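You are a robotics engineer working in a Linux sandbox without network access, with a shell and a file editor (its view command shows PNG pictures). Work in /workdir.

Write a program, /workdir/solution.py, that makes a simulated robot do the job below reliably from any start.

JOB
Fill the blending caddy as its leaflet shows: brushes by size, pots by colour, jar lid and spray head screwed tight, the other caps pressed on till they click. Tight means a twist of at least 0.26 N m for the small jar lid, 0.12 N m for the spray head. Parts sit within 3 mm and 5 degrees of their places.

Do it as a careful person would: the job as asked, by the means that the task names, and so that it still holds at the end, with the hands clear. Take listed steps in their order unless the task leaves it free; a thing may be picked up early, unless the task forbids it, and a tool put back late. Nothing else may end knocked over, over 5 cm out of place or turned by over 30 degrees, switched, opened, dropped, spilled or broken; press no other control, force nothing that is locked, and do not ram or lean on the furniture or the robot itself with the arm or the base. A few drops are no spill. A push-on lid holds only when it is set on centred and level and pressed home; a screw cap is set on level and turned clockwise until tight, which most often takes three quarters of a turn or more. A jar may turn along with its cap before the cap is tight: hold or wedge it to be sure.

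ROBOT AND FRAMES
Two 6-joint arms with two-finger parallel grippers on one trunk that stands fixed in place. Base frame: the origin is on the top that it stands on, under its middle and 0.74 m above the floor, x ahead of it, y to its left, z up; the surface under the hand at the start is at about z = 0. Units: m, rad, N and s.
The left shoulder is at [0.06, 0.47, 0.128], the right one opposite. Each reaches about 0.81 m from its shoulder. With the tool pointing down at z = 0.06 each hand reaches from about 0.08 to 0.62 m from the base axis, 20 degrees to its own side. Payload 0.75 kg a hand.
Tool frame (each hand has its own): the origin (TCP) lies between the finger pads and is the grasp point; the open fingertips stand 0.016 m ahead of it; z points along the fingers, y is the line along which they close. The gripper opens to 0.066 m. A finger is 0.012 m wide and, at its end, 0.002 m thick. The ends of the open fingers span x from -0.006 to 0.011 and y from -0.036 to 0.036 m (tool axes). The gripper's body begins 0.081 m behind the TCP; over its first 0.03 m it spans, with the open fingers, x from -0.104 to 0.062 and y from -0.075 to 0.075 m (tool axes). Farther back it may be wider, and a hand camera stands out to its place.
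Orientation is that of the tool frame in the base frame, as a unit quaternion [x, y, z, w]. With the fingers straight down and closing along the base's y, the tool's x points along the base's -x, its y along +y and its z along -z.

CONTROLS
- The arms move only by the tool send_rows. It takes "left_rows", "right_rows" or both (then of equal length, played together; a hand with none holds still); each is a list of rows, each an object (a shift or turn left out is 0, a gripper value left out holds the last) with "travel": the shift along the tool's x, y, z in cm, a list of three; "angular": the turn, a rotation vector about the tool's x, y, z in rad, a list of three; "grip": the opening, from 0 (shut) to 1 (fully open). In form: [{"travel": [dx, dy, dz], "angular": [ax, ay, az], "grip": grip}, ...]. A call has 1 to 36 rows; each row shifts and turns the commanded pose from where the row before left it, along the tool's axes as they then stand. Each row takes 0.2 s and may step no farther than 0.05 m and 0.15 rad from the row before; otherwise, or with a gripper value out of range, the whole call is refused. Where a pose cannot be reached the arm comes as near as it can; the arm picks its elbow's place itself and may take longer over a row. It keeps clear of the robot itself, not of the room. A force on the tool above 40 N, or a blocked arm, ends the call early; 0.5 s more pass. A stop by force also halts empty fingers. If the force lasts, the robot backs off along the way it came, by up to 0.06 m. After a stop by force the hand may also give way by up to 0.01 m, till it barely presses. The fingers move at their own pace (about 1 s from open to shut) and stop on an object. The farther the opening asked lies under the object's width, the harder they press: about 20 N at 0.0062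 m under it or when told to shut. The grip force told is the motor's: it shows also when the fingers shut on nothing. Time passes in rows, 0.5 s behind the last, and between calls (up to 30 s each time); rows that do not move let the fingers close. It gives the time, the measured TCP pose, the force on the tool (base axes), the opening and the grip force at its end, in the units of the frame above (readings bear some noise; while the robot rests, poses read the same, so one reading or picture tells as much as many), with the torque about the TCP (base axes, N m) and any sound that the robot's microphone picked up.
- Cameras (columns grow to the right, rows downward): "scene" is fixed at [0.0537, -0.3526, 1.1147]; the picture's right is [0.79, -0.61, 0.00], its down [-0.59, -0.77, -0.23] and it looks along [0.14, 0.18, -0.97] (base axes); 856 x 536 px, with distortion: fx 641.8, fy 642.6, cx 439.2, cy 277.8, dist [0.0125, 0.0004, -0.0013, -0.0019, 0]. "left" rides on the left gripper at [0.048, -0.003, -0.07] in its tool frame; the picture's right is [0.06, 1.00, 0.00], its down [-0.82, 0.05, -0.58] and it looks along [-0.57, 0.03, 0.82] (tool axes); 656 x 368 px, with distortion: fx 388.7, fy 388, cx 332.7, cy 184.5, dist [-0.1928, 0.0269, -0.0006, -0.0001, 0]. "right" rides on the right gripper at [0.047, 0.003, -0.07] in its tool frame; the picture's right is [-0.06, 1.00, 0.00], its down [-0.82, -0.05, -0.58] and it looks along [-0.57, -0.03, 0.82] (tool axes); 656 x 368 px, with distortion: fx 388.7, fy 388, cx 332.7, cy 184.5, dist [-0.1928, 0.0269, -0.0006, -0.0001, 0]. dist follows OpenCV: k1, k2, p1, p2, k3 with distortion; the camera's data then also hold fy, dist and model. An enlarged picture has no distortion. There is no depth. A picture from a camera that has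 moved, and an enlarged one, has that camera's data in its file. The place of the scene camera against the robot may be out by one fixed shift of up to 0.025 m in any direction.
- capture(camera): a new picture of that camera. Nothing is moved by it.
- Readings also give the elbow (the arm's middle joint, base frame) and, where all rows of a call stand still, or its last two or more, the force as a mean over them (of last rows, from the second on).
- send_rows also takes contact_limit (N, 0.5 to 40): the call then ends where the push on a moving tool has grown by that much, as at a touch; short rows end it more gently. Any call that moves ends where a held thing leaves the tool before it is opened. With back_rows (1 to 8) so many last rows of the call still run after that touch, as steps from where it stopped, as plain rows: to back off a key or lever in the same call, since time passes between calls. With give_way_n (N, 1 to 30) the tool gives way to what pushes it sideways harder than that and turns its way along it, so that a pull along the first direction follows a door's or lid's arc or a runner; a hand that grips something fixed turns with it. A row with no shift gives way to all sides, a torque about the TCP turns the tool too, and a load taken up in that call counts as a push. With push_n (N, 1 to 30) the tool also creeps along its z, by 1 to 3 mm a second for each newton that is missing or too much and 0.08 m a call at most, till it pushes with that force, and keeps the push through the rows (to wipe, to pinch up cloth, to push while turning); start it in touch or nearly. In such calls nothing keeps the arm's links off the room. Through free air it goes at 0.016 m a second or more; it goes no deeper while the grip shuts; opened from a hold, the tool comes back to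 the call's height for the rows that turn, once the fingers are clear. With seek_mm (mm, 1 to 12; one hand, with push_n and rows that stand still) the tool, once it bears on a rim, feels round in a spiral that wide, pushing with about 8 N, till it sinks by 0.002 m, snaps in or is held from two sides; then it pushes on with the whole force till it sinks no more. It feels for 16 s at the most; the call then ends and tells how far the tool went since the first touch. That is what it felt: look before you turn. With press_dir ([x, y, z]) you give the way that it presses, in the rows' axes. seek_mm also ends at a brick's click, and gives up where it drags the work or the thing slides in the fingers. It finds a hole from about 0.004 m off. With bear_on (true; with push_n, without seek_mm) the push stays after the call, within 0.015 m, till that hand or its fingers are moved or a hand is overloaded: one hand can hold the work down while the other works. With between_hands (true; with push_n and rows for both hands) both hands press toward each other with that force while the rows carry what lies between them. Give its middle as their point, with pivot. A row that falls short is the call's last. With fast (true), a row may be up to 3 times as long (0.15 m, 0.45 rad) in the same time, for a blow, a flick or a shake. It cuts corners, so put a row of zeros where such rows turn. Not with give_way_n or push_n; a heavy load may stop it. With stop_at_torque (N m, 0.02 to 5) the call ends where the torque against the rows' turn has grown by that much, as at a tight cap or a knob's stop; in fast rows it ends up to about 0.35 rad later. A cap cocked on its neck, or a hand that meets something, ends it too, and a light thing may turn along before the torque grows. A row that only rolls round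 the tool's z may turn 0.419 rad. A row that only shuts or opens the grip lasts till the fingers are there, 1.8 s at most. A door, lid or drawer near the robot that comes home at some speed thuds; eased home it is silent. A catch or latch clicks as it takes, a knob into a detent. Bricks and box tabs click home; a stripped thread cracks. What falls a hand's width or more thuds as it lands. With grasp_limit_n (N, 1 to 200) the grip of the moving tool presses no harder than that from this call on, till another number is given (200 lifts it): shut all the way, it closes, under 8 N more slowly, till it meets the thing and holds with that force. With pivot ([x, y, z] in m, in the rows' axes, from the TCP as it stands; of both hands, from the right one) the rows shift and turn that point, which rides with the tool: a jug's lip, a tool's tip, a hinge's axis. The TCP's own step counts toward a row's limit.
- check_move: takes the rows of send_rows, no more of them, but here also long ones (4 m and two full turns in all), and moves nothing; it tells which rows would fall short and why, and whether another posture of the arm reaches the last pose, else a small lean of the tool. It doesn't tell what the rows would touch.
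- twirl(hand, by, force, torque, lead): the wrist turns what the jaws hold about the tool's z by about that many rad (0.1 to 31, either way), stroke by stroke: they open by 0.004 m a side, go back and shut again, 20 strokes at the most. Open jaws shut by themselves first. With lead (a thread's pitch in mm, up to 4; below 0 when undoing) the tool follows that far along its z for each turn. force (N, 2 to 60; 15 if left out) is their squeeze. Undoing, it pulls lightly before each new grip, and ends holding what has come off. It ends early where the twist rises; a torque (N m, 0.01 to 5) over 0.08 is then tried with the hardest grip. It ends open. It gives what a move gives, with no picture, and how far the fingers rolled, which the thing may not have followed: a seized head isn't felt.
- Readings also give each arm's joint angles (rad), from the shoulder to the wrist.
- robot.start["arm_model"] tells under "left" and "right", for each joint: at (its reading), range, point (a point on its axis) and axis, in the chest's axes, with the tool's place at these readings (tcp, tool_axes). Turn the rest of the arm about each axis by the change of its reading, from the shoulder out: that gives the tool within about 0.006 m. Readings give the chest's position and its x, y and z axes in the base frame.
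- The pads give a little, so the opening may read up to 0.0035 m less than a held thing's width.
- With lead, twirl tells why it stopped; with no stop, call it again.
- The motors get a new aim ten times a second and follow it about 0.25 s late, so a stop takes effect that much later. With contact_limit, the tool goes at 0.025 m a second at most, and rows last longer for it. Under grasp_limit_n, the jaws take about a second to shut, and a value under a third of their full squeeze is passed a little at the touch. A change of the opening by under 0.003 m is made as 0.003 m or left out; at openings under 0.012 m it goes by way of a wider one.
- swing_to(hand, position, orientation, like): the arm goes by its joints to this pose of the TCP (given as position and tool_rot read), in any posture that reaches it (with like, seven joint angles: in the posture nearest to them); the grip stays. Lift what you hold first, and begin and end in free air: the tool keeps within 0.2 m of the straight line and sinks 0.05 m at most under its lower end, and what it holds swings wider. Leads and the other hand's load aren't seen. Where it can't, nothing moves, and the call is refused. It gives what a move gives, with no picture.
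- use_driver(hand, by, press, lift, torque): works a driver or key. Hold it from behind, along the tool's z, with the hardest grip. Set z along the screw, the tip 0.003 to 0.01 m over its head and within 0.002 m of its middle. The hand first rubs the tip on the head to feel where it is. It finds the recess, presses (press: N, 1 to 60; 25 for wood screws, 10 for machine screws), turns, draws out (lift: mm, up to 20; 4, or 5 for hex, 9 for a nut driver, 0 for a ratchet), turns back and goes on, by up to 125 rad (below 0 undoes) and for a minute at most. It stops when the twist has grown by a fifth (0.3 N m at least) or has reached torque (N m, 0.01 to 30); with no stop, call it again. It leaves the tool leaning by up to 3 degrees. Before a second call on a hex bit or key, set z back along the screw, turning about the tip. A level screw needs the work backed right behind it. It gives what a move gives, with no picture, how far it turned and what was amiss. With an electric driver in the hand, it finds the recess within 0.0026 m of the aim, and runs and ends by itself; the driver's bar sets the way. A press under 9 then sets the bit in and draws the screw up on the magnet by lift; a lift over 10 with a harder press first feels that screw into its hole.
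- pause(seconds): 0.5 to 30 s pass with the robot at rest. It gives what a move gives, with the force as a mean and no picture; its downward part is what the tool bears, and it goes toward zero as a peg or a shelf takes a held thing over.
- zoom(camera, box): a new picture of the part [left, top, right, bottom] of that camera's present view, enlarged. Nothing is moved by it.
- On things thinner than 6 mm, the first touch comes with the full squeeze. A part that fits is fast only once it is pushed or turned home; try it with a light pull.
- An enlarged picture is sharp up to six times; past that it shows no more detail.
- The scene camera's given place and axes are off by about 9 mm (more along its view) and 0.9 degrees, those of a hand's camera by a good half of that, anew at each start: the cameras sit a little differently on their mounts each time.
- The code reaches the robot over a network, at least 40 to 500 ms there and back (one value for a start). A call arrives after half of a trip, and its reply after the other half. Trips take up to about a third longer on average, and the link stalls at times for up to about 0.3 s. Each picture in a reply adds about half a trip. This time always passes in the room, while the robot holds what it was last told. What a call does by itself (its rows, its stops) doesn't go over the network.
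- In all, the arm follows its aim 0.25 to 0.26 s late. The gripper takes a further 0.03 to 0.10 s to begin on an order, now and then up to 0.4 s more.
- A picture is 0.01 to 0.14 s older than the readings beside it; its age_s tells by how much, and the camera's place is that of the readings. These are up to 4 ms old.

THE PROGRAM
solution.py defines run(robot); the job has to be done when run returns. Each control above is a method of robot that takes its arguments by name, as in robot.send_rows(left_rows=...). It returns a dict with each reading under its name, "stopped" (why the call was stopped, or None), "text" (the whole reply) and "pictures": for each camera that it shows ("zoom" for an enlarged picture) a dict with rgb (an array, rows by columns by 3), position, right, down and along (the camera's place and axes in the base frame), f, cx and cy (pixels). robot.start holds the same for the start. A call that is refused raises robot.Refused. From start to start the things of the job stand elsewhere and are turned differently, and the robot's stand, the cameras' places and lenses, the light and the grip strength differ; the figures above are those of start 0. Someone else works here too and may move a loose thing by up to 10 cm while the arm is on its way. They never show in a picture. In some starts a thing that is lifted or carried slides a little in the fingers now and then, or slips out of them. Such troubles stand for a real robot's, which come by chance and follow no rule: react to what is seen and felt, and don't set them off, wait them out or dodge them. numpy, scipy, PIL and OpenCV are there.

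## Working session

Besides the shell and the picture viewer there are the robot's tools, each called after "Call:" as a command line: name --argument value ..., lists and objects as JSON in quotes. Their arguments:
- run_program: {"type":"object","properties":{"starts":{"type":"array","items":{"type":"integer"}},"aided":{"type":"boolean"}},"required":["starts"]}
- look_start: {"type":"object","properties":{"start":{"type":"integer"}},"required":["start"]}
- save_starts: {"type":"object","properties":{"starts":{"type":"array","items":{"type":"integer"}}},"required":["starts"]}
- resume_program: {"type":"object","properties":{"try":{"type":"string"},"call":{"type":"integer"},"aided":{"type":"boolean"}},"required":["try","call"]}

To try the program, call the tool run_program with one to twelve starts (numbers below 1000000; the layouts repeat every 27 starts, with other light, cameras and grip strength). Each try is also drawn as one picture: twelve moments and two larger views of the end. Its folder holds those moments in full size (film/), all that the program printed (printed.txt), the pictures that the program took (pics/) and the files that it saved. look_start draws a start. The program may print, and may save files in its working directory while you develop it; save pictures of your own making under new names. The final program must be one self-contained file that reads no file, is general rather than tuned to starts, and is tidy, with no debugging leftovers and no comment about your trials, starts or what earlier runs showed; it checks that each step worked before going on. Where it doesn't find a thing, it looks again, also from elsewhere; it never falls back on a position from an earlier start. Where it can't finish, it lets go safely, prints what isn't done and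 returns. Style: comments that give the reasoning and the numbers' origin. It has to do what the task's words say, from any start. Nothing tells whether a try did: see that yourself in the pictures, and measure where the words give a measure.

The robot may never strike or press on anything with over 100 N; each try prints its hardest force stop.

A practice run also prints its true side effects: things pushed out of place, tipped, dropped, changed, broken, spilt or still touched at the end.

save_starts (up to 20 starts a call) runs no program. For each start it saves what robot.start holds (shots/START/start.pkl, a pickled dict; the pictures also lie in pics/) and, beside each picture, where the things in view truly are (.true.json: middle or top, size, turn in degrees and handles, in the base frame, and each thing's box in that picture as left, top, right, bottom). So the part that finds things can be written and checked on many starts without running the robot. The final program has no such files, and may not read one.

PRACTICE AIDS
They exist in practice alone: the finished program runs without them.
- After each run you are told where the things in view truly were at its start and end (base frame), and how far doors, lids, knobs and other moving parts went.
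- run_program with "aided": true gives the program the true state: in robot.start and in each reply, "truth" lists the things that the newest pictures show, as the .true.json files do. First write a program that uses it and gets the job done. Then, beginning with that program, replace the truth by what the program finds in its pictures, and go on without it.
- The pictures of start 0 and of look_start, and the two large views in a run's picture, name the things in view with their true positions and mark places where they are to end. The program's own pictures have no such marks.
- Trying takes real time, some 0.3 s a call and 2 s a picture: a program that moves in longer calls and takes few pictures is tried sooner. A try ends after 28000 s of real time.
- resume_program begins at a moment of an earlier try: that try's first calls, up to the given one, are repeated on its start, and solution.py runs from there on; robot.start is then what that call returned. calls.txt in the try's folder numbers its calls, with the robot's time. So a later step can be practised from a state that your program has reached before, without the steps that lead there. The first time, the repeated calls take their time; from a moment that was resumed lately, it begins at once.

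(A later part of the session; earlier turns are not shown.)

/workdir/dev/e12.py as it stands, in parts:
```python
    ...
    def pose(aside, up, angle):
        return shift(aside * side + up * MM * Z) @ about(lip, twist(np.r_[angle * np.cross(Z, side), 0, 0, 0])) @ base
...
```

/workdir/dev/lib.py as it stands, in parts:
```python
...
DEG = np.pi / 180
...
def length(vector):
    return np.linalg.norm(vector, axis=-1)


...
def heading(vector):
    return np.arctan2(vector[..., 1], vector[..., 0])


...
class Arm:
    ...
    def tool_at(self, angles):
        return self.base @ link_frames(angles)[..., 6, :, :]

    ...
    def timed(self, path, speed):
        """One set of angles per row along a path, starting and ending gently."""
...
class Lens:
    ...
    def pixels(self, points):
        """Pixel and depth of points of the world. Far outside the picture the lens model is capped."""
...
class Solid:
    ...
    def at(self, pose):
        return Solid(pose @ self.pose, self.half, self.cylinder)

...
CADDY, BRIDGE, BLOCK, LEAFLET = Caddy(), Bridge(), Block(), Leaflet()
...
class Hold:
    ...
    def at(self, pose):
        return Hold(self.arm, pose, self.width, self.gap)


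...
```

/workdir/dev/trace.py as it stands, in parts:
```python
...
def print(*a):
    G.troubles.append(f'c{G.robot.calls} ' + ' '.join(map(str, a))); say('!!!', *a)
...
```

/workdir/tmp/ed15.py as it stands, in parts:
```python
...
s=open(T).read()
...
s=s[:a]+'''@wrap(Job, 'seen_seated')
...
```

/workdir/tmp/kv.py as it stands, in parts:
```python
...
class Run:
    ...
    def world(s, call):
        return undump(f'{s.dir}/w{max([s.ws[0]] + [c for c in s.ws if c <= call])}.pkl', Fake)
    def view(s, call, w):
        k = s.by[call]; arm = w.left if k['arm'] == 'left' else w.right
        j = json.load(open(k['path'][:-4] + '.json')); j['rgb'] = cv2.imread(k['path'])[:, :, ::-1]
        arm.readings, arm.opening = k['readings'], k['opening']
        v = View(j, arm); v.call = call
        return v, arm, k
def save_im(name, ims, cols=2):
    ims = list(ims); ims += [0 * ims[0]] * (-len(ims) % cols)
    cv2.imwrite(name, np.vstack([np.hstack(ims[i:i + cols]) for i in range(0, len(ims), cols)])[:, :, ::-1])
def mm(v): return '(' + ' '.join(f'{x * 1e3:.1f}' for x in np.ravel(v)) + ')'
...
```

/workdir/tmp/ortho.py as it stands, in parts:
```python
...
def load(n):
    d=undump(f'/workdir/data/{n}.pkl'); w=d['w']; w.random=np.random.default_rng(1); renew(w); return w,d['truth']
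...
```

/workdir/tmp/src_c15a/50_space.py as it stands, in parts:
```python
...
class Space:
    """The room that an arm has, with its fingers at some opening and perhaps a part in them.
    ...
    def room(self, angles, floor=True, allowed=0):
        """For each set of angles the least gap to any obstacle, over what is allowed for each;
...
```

View /workdir/tmp/m.png

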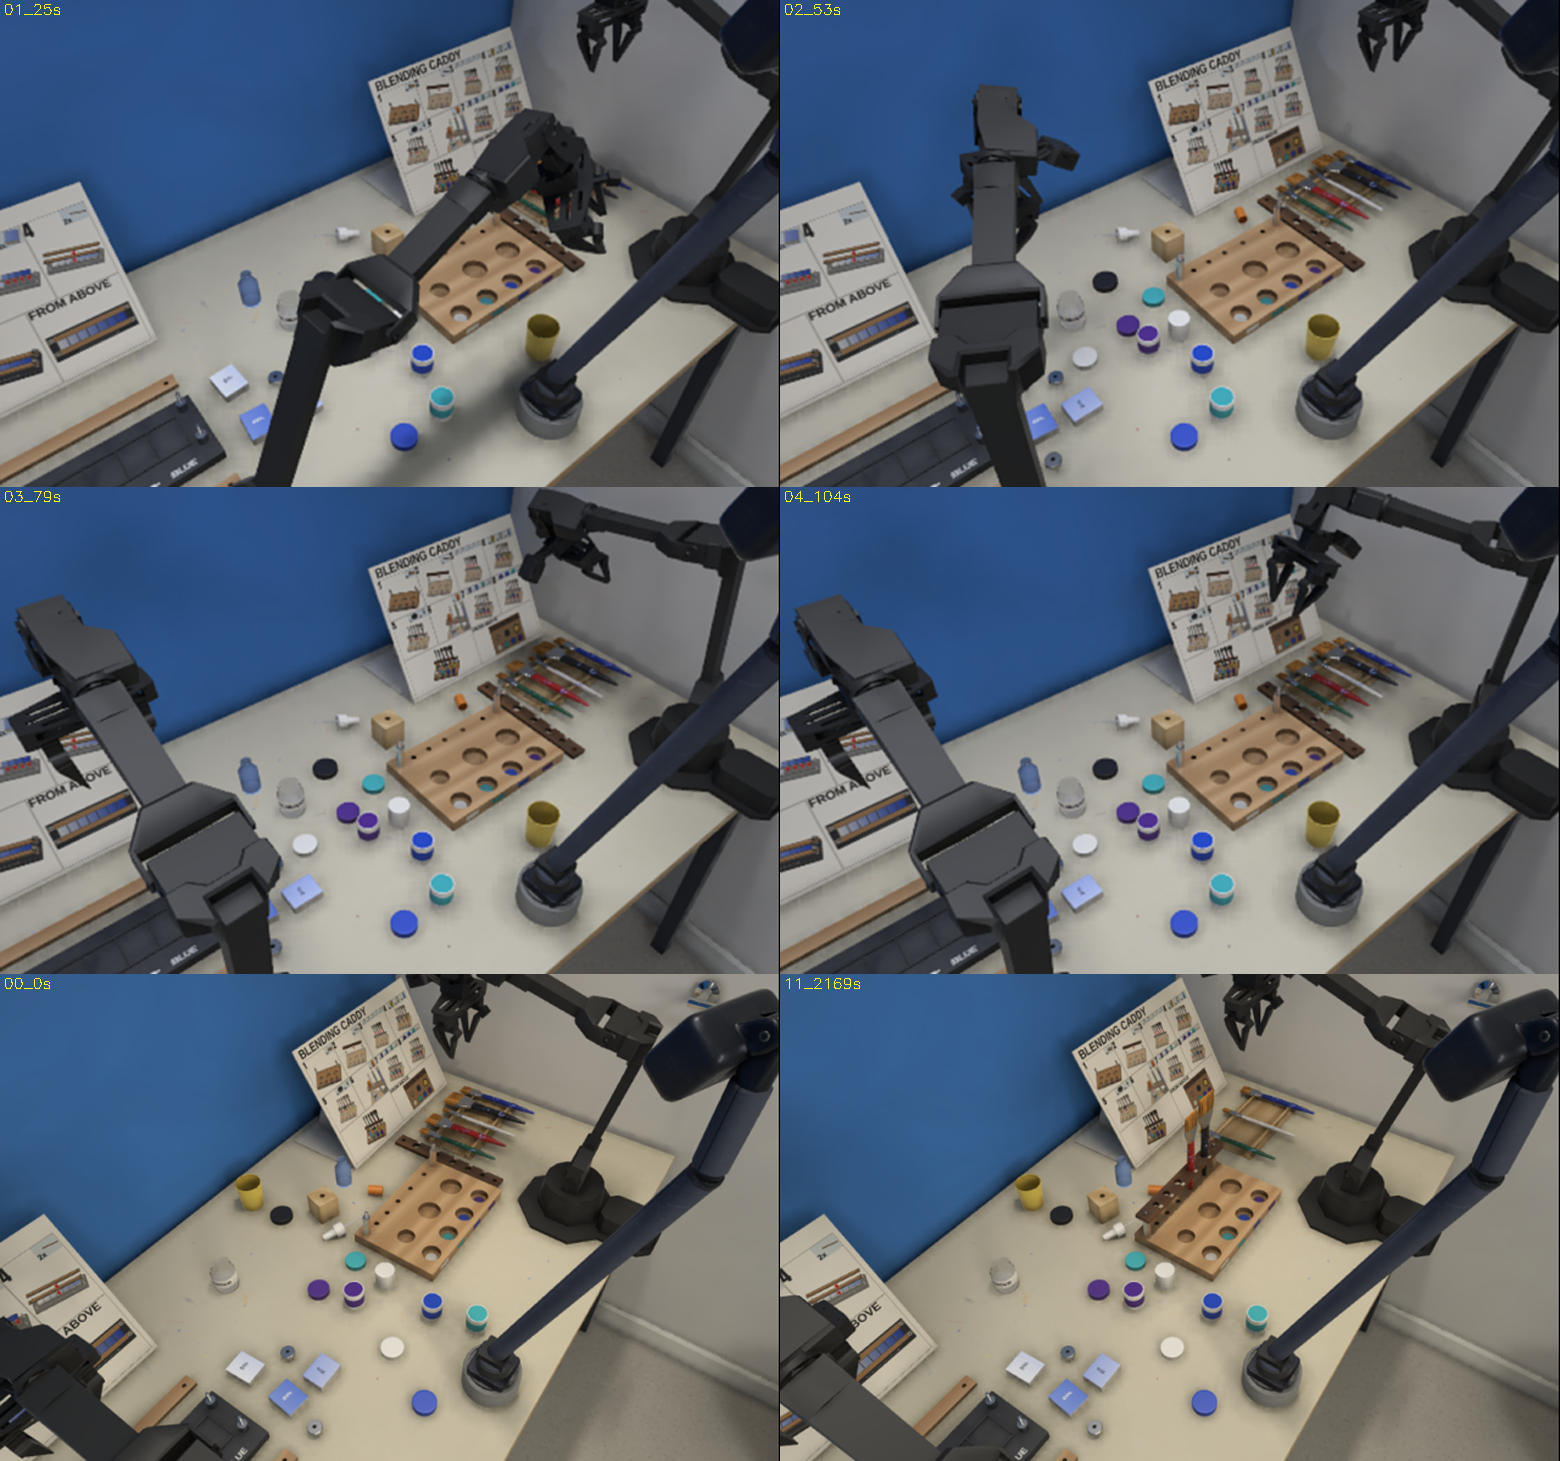

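```bash
cd /workdir; sed -n '/    def route/,$p' src/50_space.py; cat > tmp/c2.py <<'E'
from kv import *
R=Run('063_start191'); w=R.world(94); arm=w.right
legs,k,name,err,ang,text=pickle.load(open(R.dir+'/short95.pkl','rb')); print(len(legs),k,[len(l) for l in legs])
path=np.vstack([arm.timed(l,1.) for l in legs]); post=[s.at(w.caddy) for s in CADDY.bulk[1:]]
print([s.pose[:3,3].round(3) for s in post])
for a in np.vstack([legs[0][0],path]):
    t=arm.tool_at(a); print(mm(t[:3,3]),round(heading(t[:3,1])/DEG),round(np.degrees(np.arccos(-t[2,2]))),[round(float(Space(arm,post,o).room(a))*1e3) for o in (.066,.048)])
E
cd tmp; python3 c2.py
```

```text
    def route(self, start, goal, margin=0.012):
        """Legs of a way through free air. Near its two ends it needs no more room than they have."""
        if not self.arm.in_range(goal):
            raise Trouble(f'the {self.arm.name} arm cannot reach there')
        # A joint may have come to rest a little beyond the range that is planned in.
        start = np.clip(start, JOINT_LOW + self.arm.offsets + 1.01 * JOINT_RESERVE, JOINT_HIGH + self.arm.offsets - 1.01 * JOINT_RESERVE)
        ends = np.array([start, goal])
        end_places, end_gaps = self.arm.tool_at(ends)[:, :3, 3], self.gaps(ends)
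        # Only what an end all but touches may be passed closer than 3 mm.
        end_gaps = np.minimum(end_gaps, np.maximum(end_gaps.min(1, keepdims=True), 3 * MM))

        def leg(a, b):
            path = np.linspace(a, b, int(span(a, b) / 0.008) + 2)
            path[1:-1] = self.levelled(path[1:-1], ends) if len(path) > 2 else path[1:-1]
            if not abs(np.diff(path, axis=0)).max() < 0.25:
                return None
            away = length(self.arm.tool_at(path)[:, None, :3, 3] - end_places)
            needed = np.minimum(margin, (end_gaps - 1.5 * MM + 0.1 * away[..., None]).min(1))
            clear = all(self.room(path[::step], allowed=needed[::step]).min() >= 0 for step in (5, 1))
            return path if clear else None

        def straightened(stops):
            legs, at = [], 0
            while at < len(stops) - 1:
                for to in range(len(stops) - 1, at, -1):
                    path = leg(stops[at], stops[to])
                    if path is not None:
                        break
                else:
                    return None
                legs.append(path)
                at = to
            return legs

        # Straight, or over the top: both ends raised to one height.
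        for height in np.arange(end_places[:, 2].min(), 0.46, 0.04):
            lift = shift(np.maximum(height - end_places[:, 2:], 0) * Z)
            raised = self.arm.angles_for(lift @ self.arm.tool_at(ends))
            legs = straightened([start, *raised[self.room(raised) > margin], goal])
            if legs:
                return legs
        # Else two trees of random stops grow toward each other.
        rng = np.random.default_rng(0)
        trees = [[[start]], [[goal]]]
        for attempt in range(1500):
            mine, other = trees[attempt % 2], trees[1 - attempt % 2]
            stop = start + (goal - start) * rng.uniform(-0.1, 1.1, 6) + rng.normal(size=6) * rng.uniform(0.1, 0.9)
            branch = min(mine, key=lambda stops: span(stops[-1], stop))
            stop = self.levelled(branch[-1] + (stop - branch[-1]) * min(1, 0.3 / span(branch[-1], stop)), ends)
            if self.room(stop) < 0 or leg(branch[-1], stop) is None:
                continue
            mine.append(branch + [stop])
            meet = min(other, key=lambda stops: span(stops[-1], stop))
            if leg(stop, meet[-1]) is not None:
                stops = mine[-1] + meet[::-1]
                legs = straightened(stops[::-1] if attempt % 2 else stops)
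                if legs:
                    return legs
        raise Trouble(f'no free way for the {self.arm.name} arm')


1 {'opening': 0.048} [45]
[array([0.366, 0.007, 0.05 ]), array([0.366, 0.007, 0.082]), array([ 0.366, -0.249,  0.05 ]), array([ 0.366, -0.249,  0.082])]
(299.1 -168.0 124.4) 50 31 [30, 30]
(301.7 -173.1 122.2) 51 30 [30, 30]
(306.6 -183.1 117.8) 53 28 [30, 30]
(312.9 -198.1 111.5) 56 26 [30, 30]
(317.9 -212.6 105.6) 59 23 [30, 30]
(321.7 -226.7 100.0) 62 20 [30, 30]
(324.6 -240.2 94.9) 65 17 [30, 30]
(326.4 -253.1 90.1) 69 15 [23, 20]
(327.5 -265.2 85.9) 73 12 [17, 16]
(328.0 -276.6 82.1) 76 9 [15, 16]
(327.8 -287.2 78.7) 80 6 [16, 18]
(327.3 -296.9 75.9) 85 3 [19, 21]
(326.8 -303.0 74.4) 87 1 [21, 25]
(326.5 -305.9 73.7) 89 0 [23, 26]
```

```bash
cd /workdir; ls runs | wc -l; grep -H "fit caddy" runs/*/log.txt | sed 's/[()]//g' | awk '{split($5,a,"/"); if (a[1]/a[2]>.6 && ($6^2+$7^2)>100) print $1,$5,$6,$7,$9}' | cut -c6-80; echo; grep -H "found {" runs/0[3-6]*/log.txt | grep -E "\(-?[0-9]{2,}\.[0-9] |[0-9] -?[0-9]{2,}\.[0-9] " | cut -c6-130 | head -50; sed -n '/^class Bridge/,/^class Leaflet/p' src/40_shapes.py | head -50
```

```text
155
053_start40/log.txt:c179 1580/1695 -15.6 7.0 3.9
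063_start191/log.txt:c106 1818/1916 49.0 -27.7 -8.7

046_start0/log.txt:c249 t547  found {'black brush': '(128.9 158.9 2.3)'}
046_start1/log.txt:c711 t1174  found {'spray head': '(16.6 35.5 -0.4)'}
046_start1/log.txt:c1085 t1697  found {'teal lid': '(71.2 -52.3 -0.1)'}
047_start13/log.txt:c115 t281  found {'overcap': '(78.9 -8.6 -0.3)'}
047_start13/log.txt:c338 t667  found {'bridge': '(-23.8 -3.7 -46.8)'}
047_start2/log.txt:c116 t287  found {'overcap': '(-16.3 105.8 1.3)'}
047_start8/log.txt:c1371 t1788  found {'blue pot': '(-43.9 37.9 0.9)', 'blue lid': '(-0.6 0.7 2.9)'}
047_start9/log.txt:c113 t277  found {'bridge': '(46.4 19.7 0.2)', 'white brush': '(173.7 6.5 -2.8)'}
047_start9/log.txt:c280 t586  found {'black brush': '(0.0 0.0 0.0)', 'white brush': '(-173.9 -6.9 2.4)'}
052_start14/log.txt:c1286 t2152  found {'white pot': '(2.3 51.5 0.9)'}
052_start16/log.txt:c149 t322  found {'overcap': '(96.3 30.6 0.1)'}
052_start19/log.txt:c1428 t2151  found {'teal lid': '(55.3 -1.4 -1.0)'}
052_start21/log.txt:c578 t976  found {'bridge': '(-31.4 -3.0 -0.2)'}
052_start22/log.txt:c325 t615  found {'red brush': '(66.7 1.2 0.6)'}
052_start24/log.txt:c1745 t2460  found {'green brush': '(37.2 56.2 30.8)'}
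052_start25/log.txt:c127 t287  found {'overcap': '(52.9 -5.8 1.1)'}
053_start28/log.txt:c341 t558  found {'blue brush': '(-10.5 -9.8 0.4) up 0.01 z 0.020'}
053_start33/log.txt:c626 t1064  found {'jar': '(175.1 -67.8 -303.7) up -0.04 z 0.023'}
053_start36/log.txt:c122 t278  found {'bridge': '(80.9 20.5 0.3) up 1.00 z 0.004'}
053_start36/log.txt:c786 t1332  found {'green brush': '(-15.5 7.8 -2.8) up -0.15 z 0.017'}
053_start39/log.txt:c408 t685  found {'white brush': '(-13.7 -11.7 -1.0) up 0.00 z 0.019'}
053_start40/log.txt:c5684 t5819  found {'bridge': '(-18.4 -43.2 -49.4) up 1.00 z 0.031', 'white brush': '(69.7 -87.5 -111.0) 
053_start40/log.txt:c5712 t5891  found {'bridge': '(-0.1 0.2 -0.3) up 1.00 z 0.030', 'black brush': '(74.0 -63.6 -114.4) up -
053_start40/log.txt:c5890 t6168  found {'red brush': '(-18.6 8.5 -6.3) up -0.00 z 0.009'}
053_start43/log.txt:c1008 t1357  found {'purple pot': '(24.0 -4.1 -0.2) up 1.00 z 0.022'}
053_start43/log.txt:c1107 t1508  found {'teal pot': '(-23.5 -5.3 0.3) up 1.00 z 0.022'}
053_start47/log.txt:c125 t311  found {'jar lid': '(55.9 -7.1 -0.1) up 1.00 z 0.005'}
053_start47/log.txt:c429 t706  found {'green brush': '(-15.4 18.2 -13.1) up -0.02 z 0.006'}
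053_start50/log.txt:c770 t1193  found {'spray head': '(-41.4 62.6 -0.6) up -0.23 z 0.012'}
053_start53/log.txt:c529 t840  found {'jar': '(-69.0 36.4 -6.5) up -0.03 z 0.024'}
053_start54/log.txt:c1171 t1612  found {'teal pot': '(-66.4 43.6 -3.2) up -0.01 z 0.019'}
062_start193/log.txt:c1201 t1369  found {'cup': '(-8.6 25.2 -7.0) up 0.03 z 0.025'}
062_start196/log.txt:c599 t1008  found {'jar': '(36.8 60.5 3.1) up 1.00 z 0.029'}
062_start207/log.txt:c1205 t1409  found {'jar lid': '(77.4 -12.6 -0.9) up 1.00 z 0.006'}
062_start208/log.txt:c1558 t2521  found {'purple pot': '(-16.4 22.8 0.3) up 1.00 z 0.022'}
062_start208/log.txt:c1647 t2678  found {'teal pot': '(-49.0 -37.6 -0.3) up 1.00 z 0.022'}
062_start210/log.txt:c186 t392  found {'black brush': '(9.6 -23.4 0.2) up 0.13 z 0.020', 'blue brush': '(40.3 -14.3 2.2) up 0
062_start210/log.txt:c1512 t2148  found {'jar': '(-6.3 -61.8 -4.9) up 1.00 z 0.027'}
063_start191/log.txt:c122 t303  found {'bridge': '(-0.0 -39.7 0.0) up 1.00 z 0.005', 'red brush': '(-0.7 -16.3 0.6) up -0.01 
063_start191/log.txt:c148 t357  found {'bridge': '(-0.1 0.1 0.0) up 1.00 z 0.005', 'white brush': '(7.6 -22.9 -11.0) up -0.00
063_start203/log.txt:c227 t396  found {'red brush': '(-5.7 -24.0 0.0) up -0.03 z 0.020'}
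class Bridge:
    """Its frame lies under its middle, and on the caddy it is turned like the caddy's."""

    HALF = np.array([142, 17, 5]) * MM
    HOLES = np.array([(-128, 4.8), (-95, 6.2), (-57, 7.2), (-15, 8.2), (34, 9.2), (90, 10.2), (128, 4.8)]) * MM
    spins, bottom, top, radius, reach, slack = np.zeros(1), 0, 10 * MM, 143 * MM, 143 * MM, 0
    rests, attitudes, doubles, falls, rescues = yaws(90), yaws(1.5), Turned.doubles, [], []
    patches = [(grid([-0.11, -0.035, 0.01, 0.06], [-0.01, 0.01], [top]), np.tile(Z, (8, 1)))]

    def __init__(self):
        # Only the holes tell where it lies along its length, so they get most of the points.
        self.outline = Edges([ring_edge([x, 0, self.top], radius, 0, 2 * MM) for x, radius in self.HOLES]
                             + frame_edges(self.HALF[0], 16.8 * MM, self.top, 7 * MM))
        self.bulk = [Solid(shift(self.HALF * Z), self.HALF)]
        grips = rim_holds([0, -15, 15, -30, 30])
        grips = np.vstack([shift(x * MM * X) @ grips for x in (0, -20, 20, -40, 40, -55, 55)])
        self.holds = [(np.vstack([grips, turn(2, np.pi) @ grips]), 34 * MM)]

    def edges(self, eye):
        return self.outline


class Block:
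    """The wooden stand that the spray head comes in. It stays where it is."""

    HALF = np.array([24.1, 24.1, 27.5]) * MM
    bottom, top, reach, slack = 0, 55 * MM, 40 * MM, 0
    attitudes, doubles = yaws(6, 90), Turned.doubles
    patches = [(grid([-0.018, 0.018], [-0.018, 0.018], [top]), np.tile(Z, (4, 1)))]

    def __init__(self):
        self.bulk = [Solid(shift(self.HALF * Z), self.HALF)]

    def edges(self, eye):
        pieces = frame_edges(*self.HALF[:2], self.top, 3 * MM) + [ring_edge(self.top * Z, 4.8 * MM, 1)]
        for side in turn(2, np.arange(4) * 90 * DEG):
            left, right = moved(side, self.HALF * [[1, -1, 0], [1, 1, 0]])
            if eye @ side[:3, 0] > self.HALF[0]:
                pieces += [straight_edge(a, b, 3 * MM) for a, b in
                           ((left, right), (left, left + self.top * Z), (right, right + self.top * Z))]
        return Edges(pieces)


class Leaflet:
```

```bash
cd /workdir; ls runs/063_start191/pics | tail -30 | grep png | tr '\n' ' '; cat > tmp/c3.py <<'E'
from kv import *
R=Run('063_start191'); w=R.world(130); b=w.parts['bridge']
best=sorted((k for k in R.kept if 106<k['call']<125 and k['arm']=='right'),key=lambda k:length(R.view(k['call'],w)[0].pixels(b.pose[:3,3])[0]-[328,150]))[:2]
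k94=[k for k in R.kept if k['call']==94][0]
save_im('m.png',[R.view(k['call'],w)[0].rgb for k in [k94]+best]+[cv2.resize(cv2.imread(glob.glob(R.dir+'/film/11*')[0])[:,:,::-1],(656,368))])
E
cd tmp; python3 c3.py
```

```text
301_right.png 305_left.png 308_left.png 311_right.png 313_right.png 316_right.png 318_right.png 320_right.png 322_right.png 324_right.png 326_right.png 328_right.png 330_right.png 332_right.png 334_scene.png 
```

View /workdir/tmp/m.png

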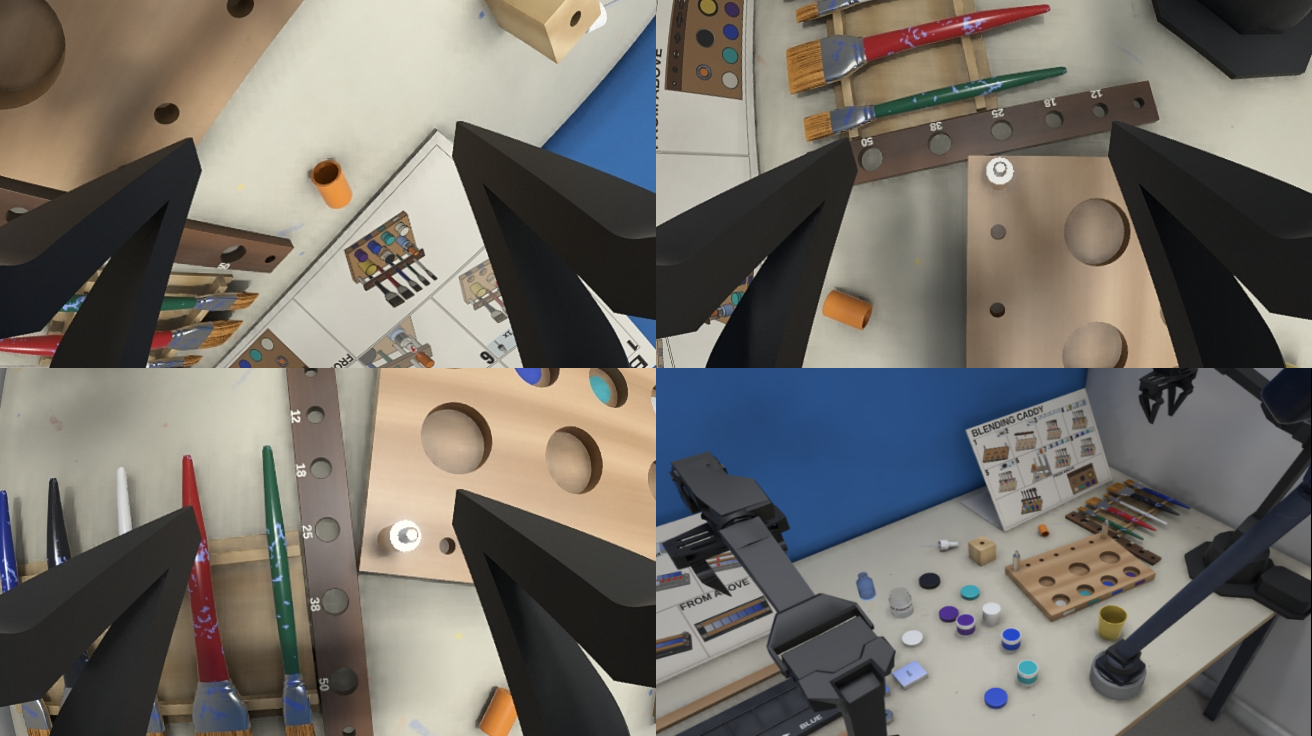

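```bash
cd /workdir; ls; ls src dev tmp | head -120; wc src/*; ls runs | tail -5
```

```text
build.py
data
dev
pics
runs
shots
solution.py
src
start0
tmp
dev:
e1.py
e10.py
e11.py
e12.py
e13.py
e14.py
e15.py
e16.py
e17.py
e2.py
e3.py
e4.py
e5.py
e6.py
e7.py
e8.py
e9.py
harness.py
lib.py
s0.py
t_fake.py
trace.py

src:
10_head.py
20_arm.py
30_view.py
40_shapes.py
50_space.py
60_find.py
65_relief.py
70_cell.py
80_hands.py
90_job.py

tmp:
a.jpg
a.png
a.txt
a1.py
a10.py
a11.py
a12.py
a2.py
a3.py
a4.py
a5.py
a6.py
a6a.txt
a6b.txt
a7.py
a8.py
a9.py
b.jpg
b.png
b.txt
b1.py
b1a.txt
b1b.txt
b2.py
b3.py
b4.py
b5.out
b5.py
b6.py
br1.py
br2.py
bright.py
c.png
c1.py
c2.py
c3.py
cal1.py
cal2.pkl
cal2.py
cal25.pkl
d1.out
d2.out
d20.py
d23.py
dry.py
e1.py
e2.py
ed1.py
ed11.py
ed12.py
ed13.py
ed14.py
ed15.py
ev2.py
evfit.py
f1.py
f_0_left.png
f_0_right.png
f_12_left.png
f_12_right.png
f_7_left.png
f_7_right.png
f_9_left.png
f_9_right.png
guard.pkl
jar.pkl
jar1.py
k.py
kin.py
kp.py
kv.py
lag.py
lf.py
lf2.py
lg.sh
lib_old.py
m.png
m1.py
m1.txt
m2.py
m2.txt
m3.py
m4.py
   116    417   3332 src/10_head.py
   319   2061  16254 src/20_arm.py
   264   1827  14436 src/30_view.py
   426   3482  24252 src/40_shapes.py
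   170   1164   9406 src/50_space.py
   104    727   5674 src/60_find.py
   210   1586  11925 src/65_relief.py
   344   2332  19729 src/70_cell.py
   360   2491  19744 src/80_hands.py
   449   2670  22327 src/90_job.py
  2762  18757 147079 total
063_start210
063_start211
063_start212
063_start213
063_start214
```

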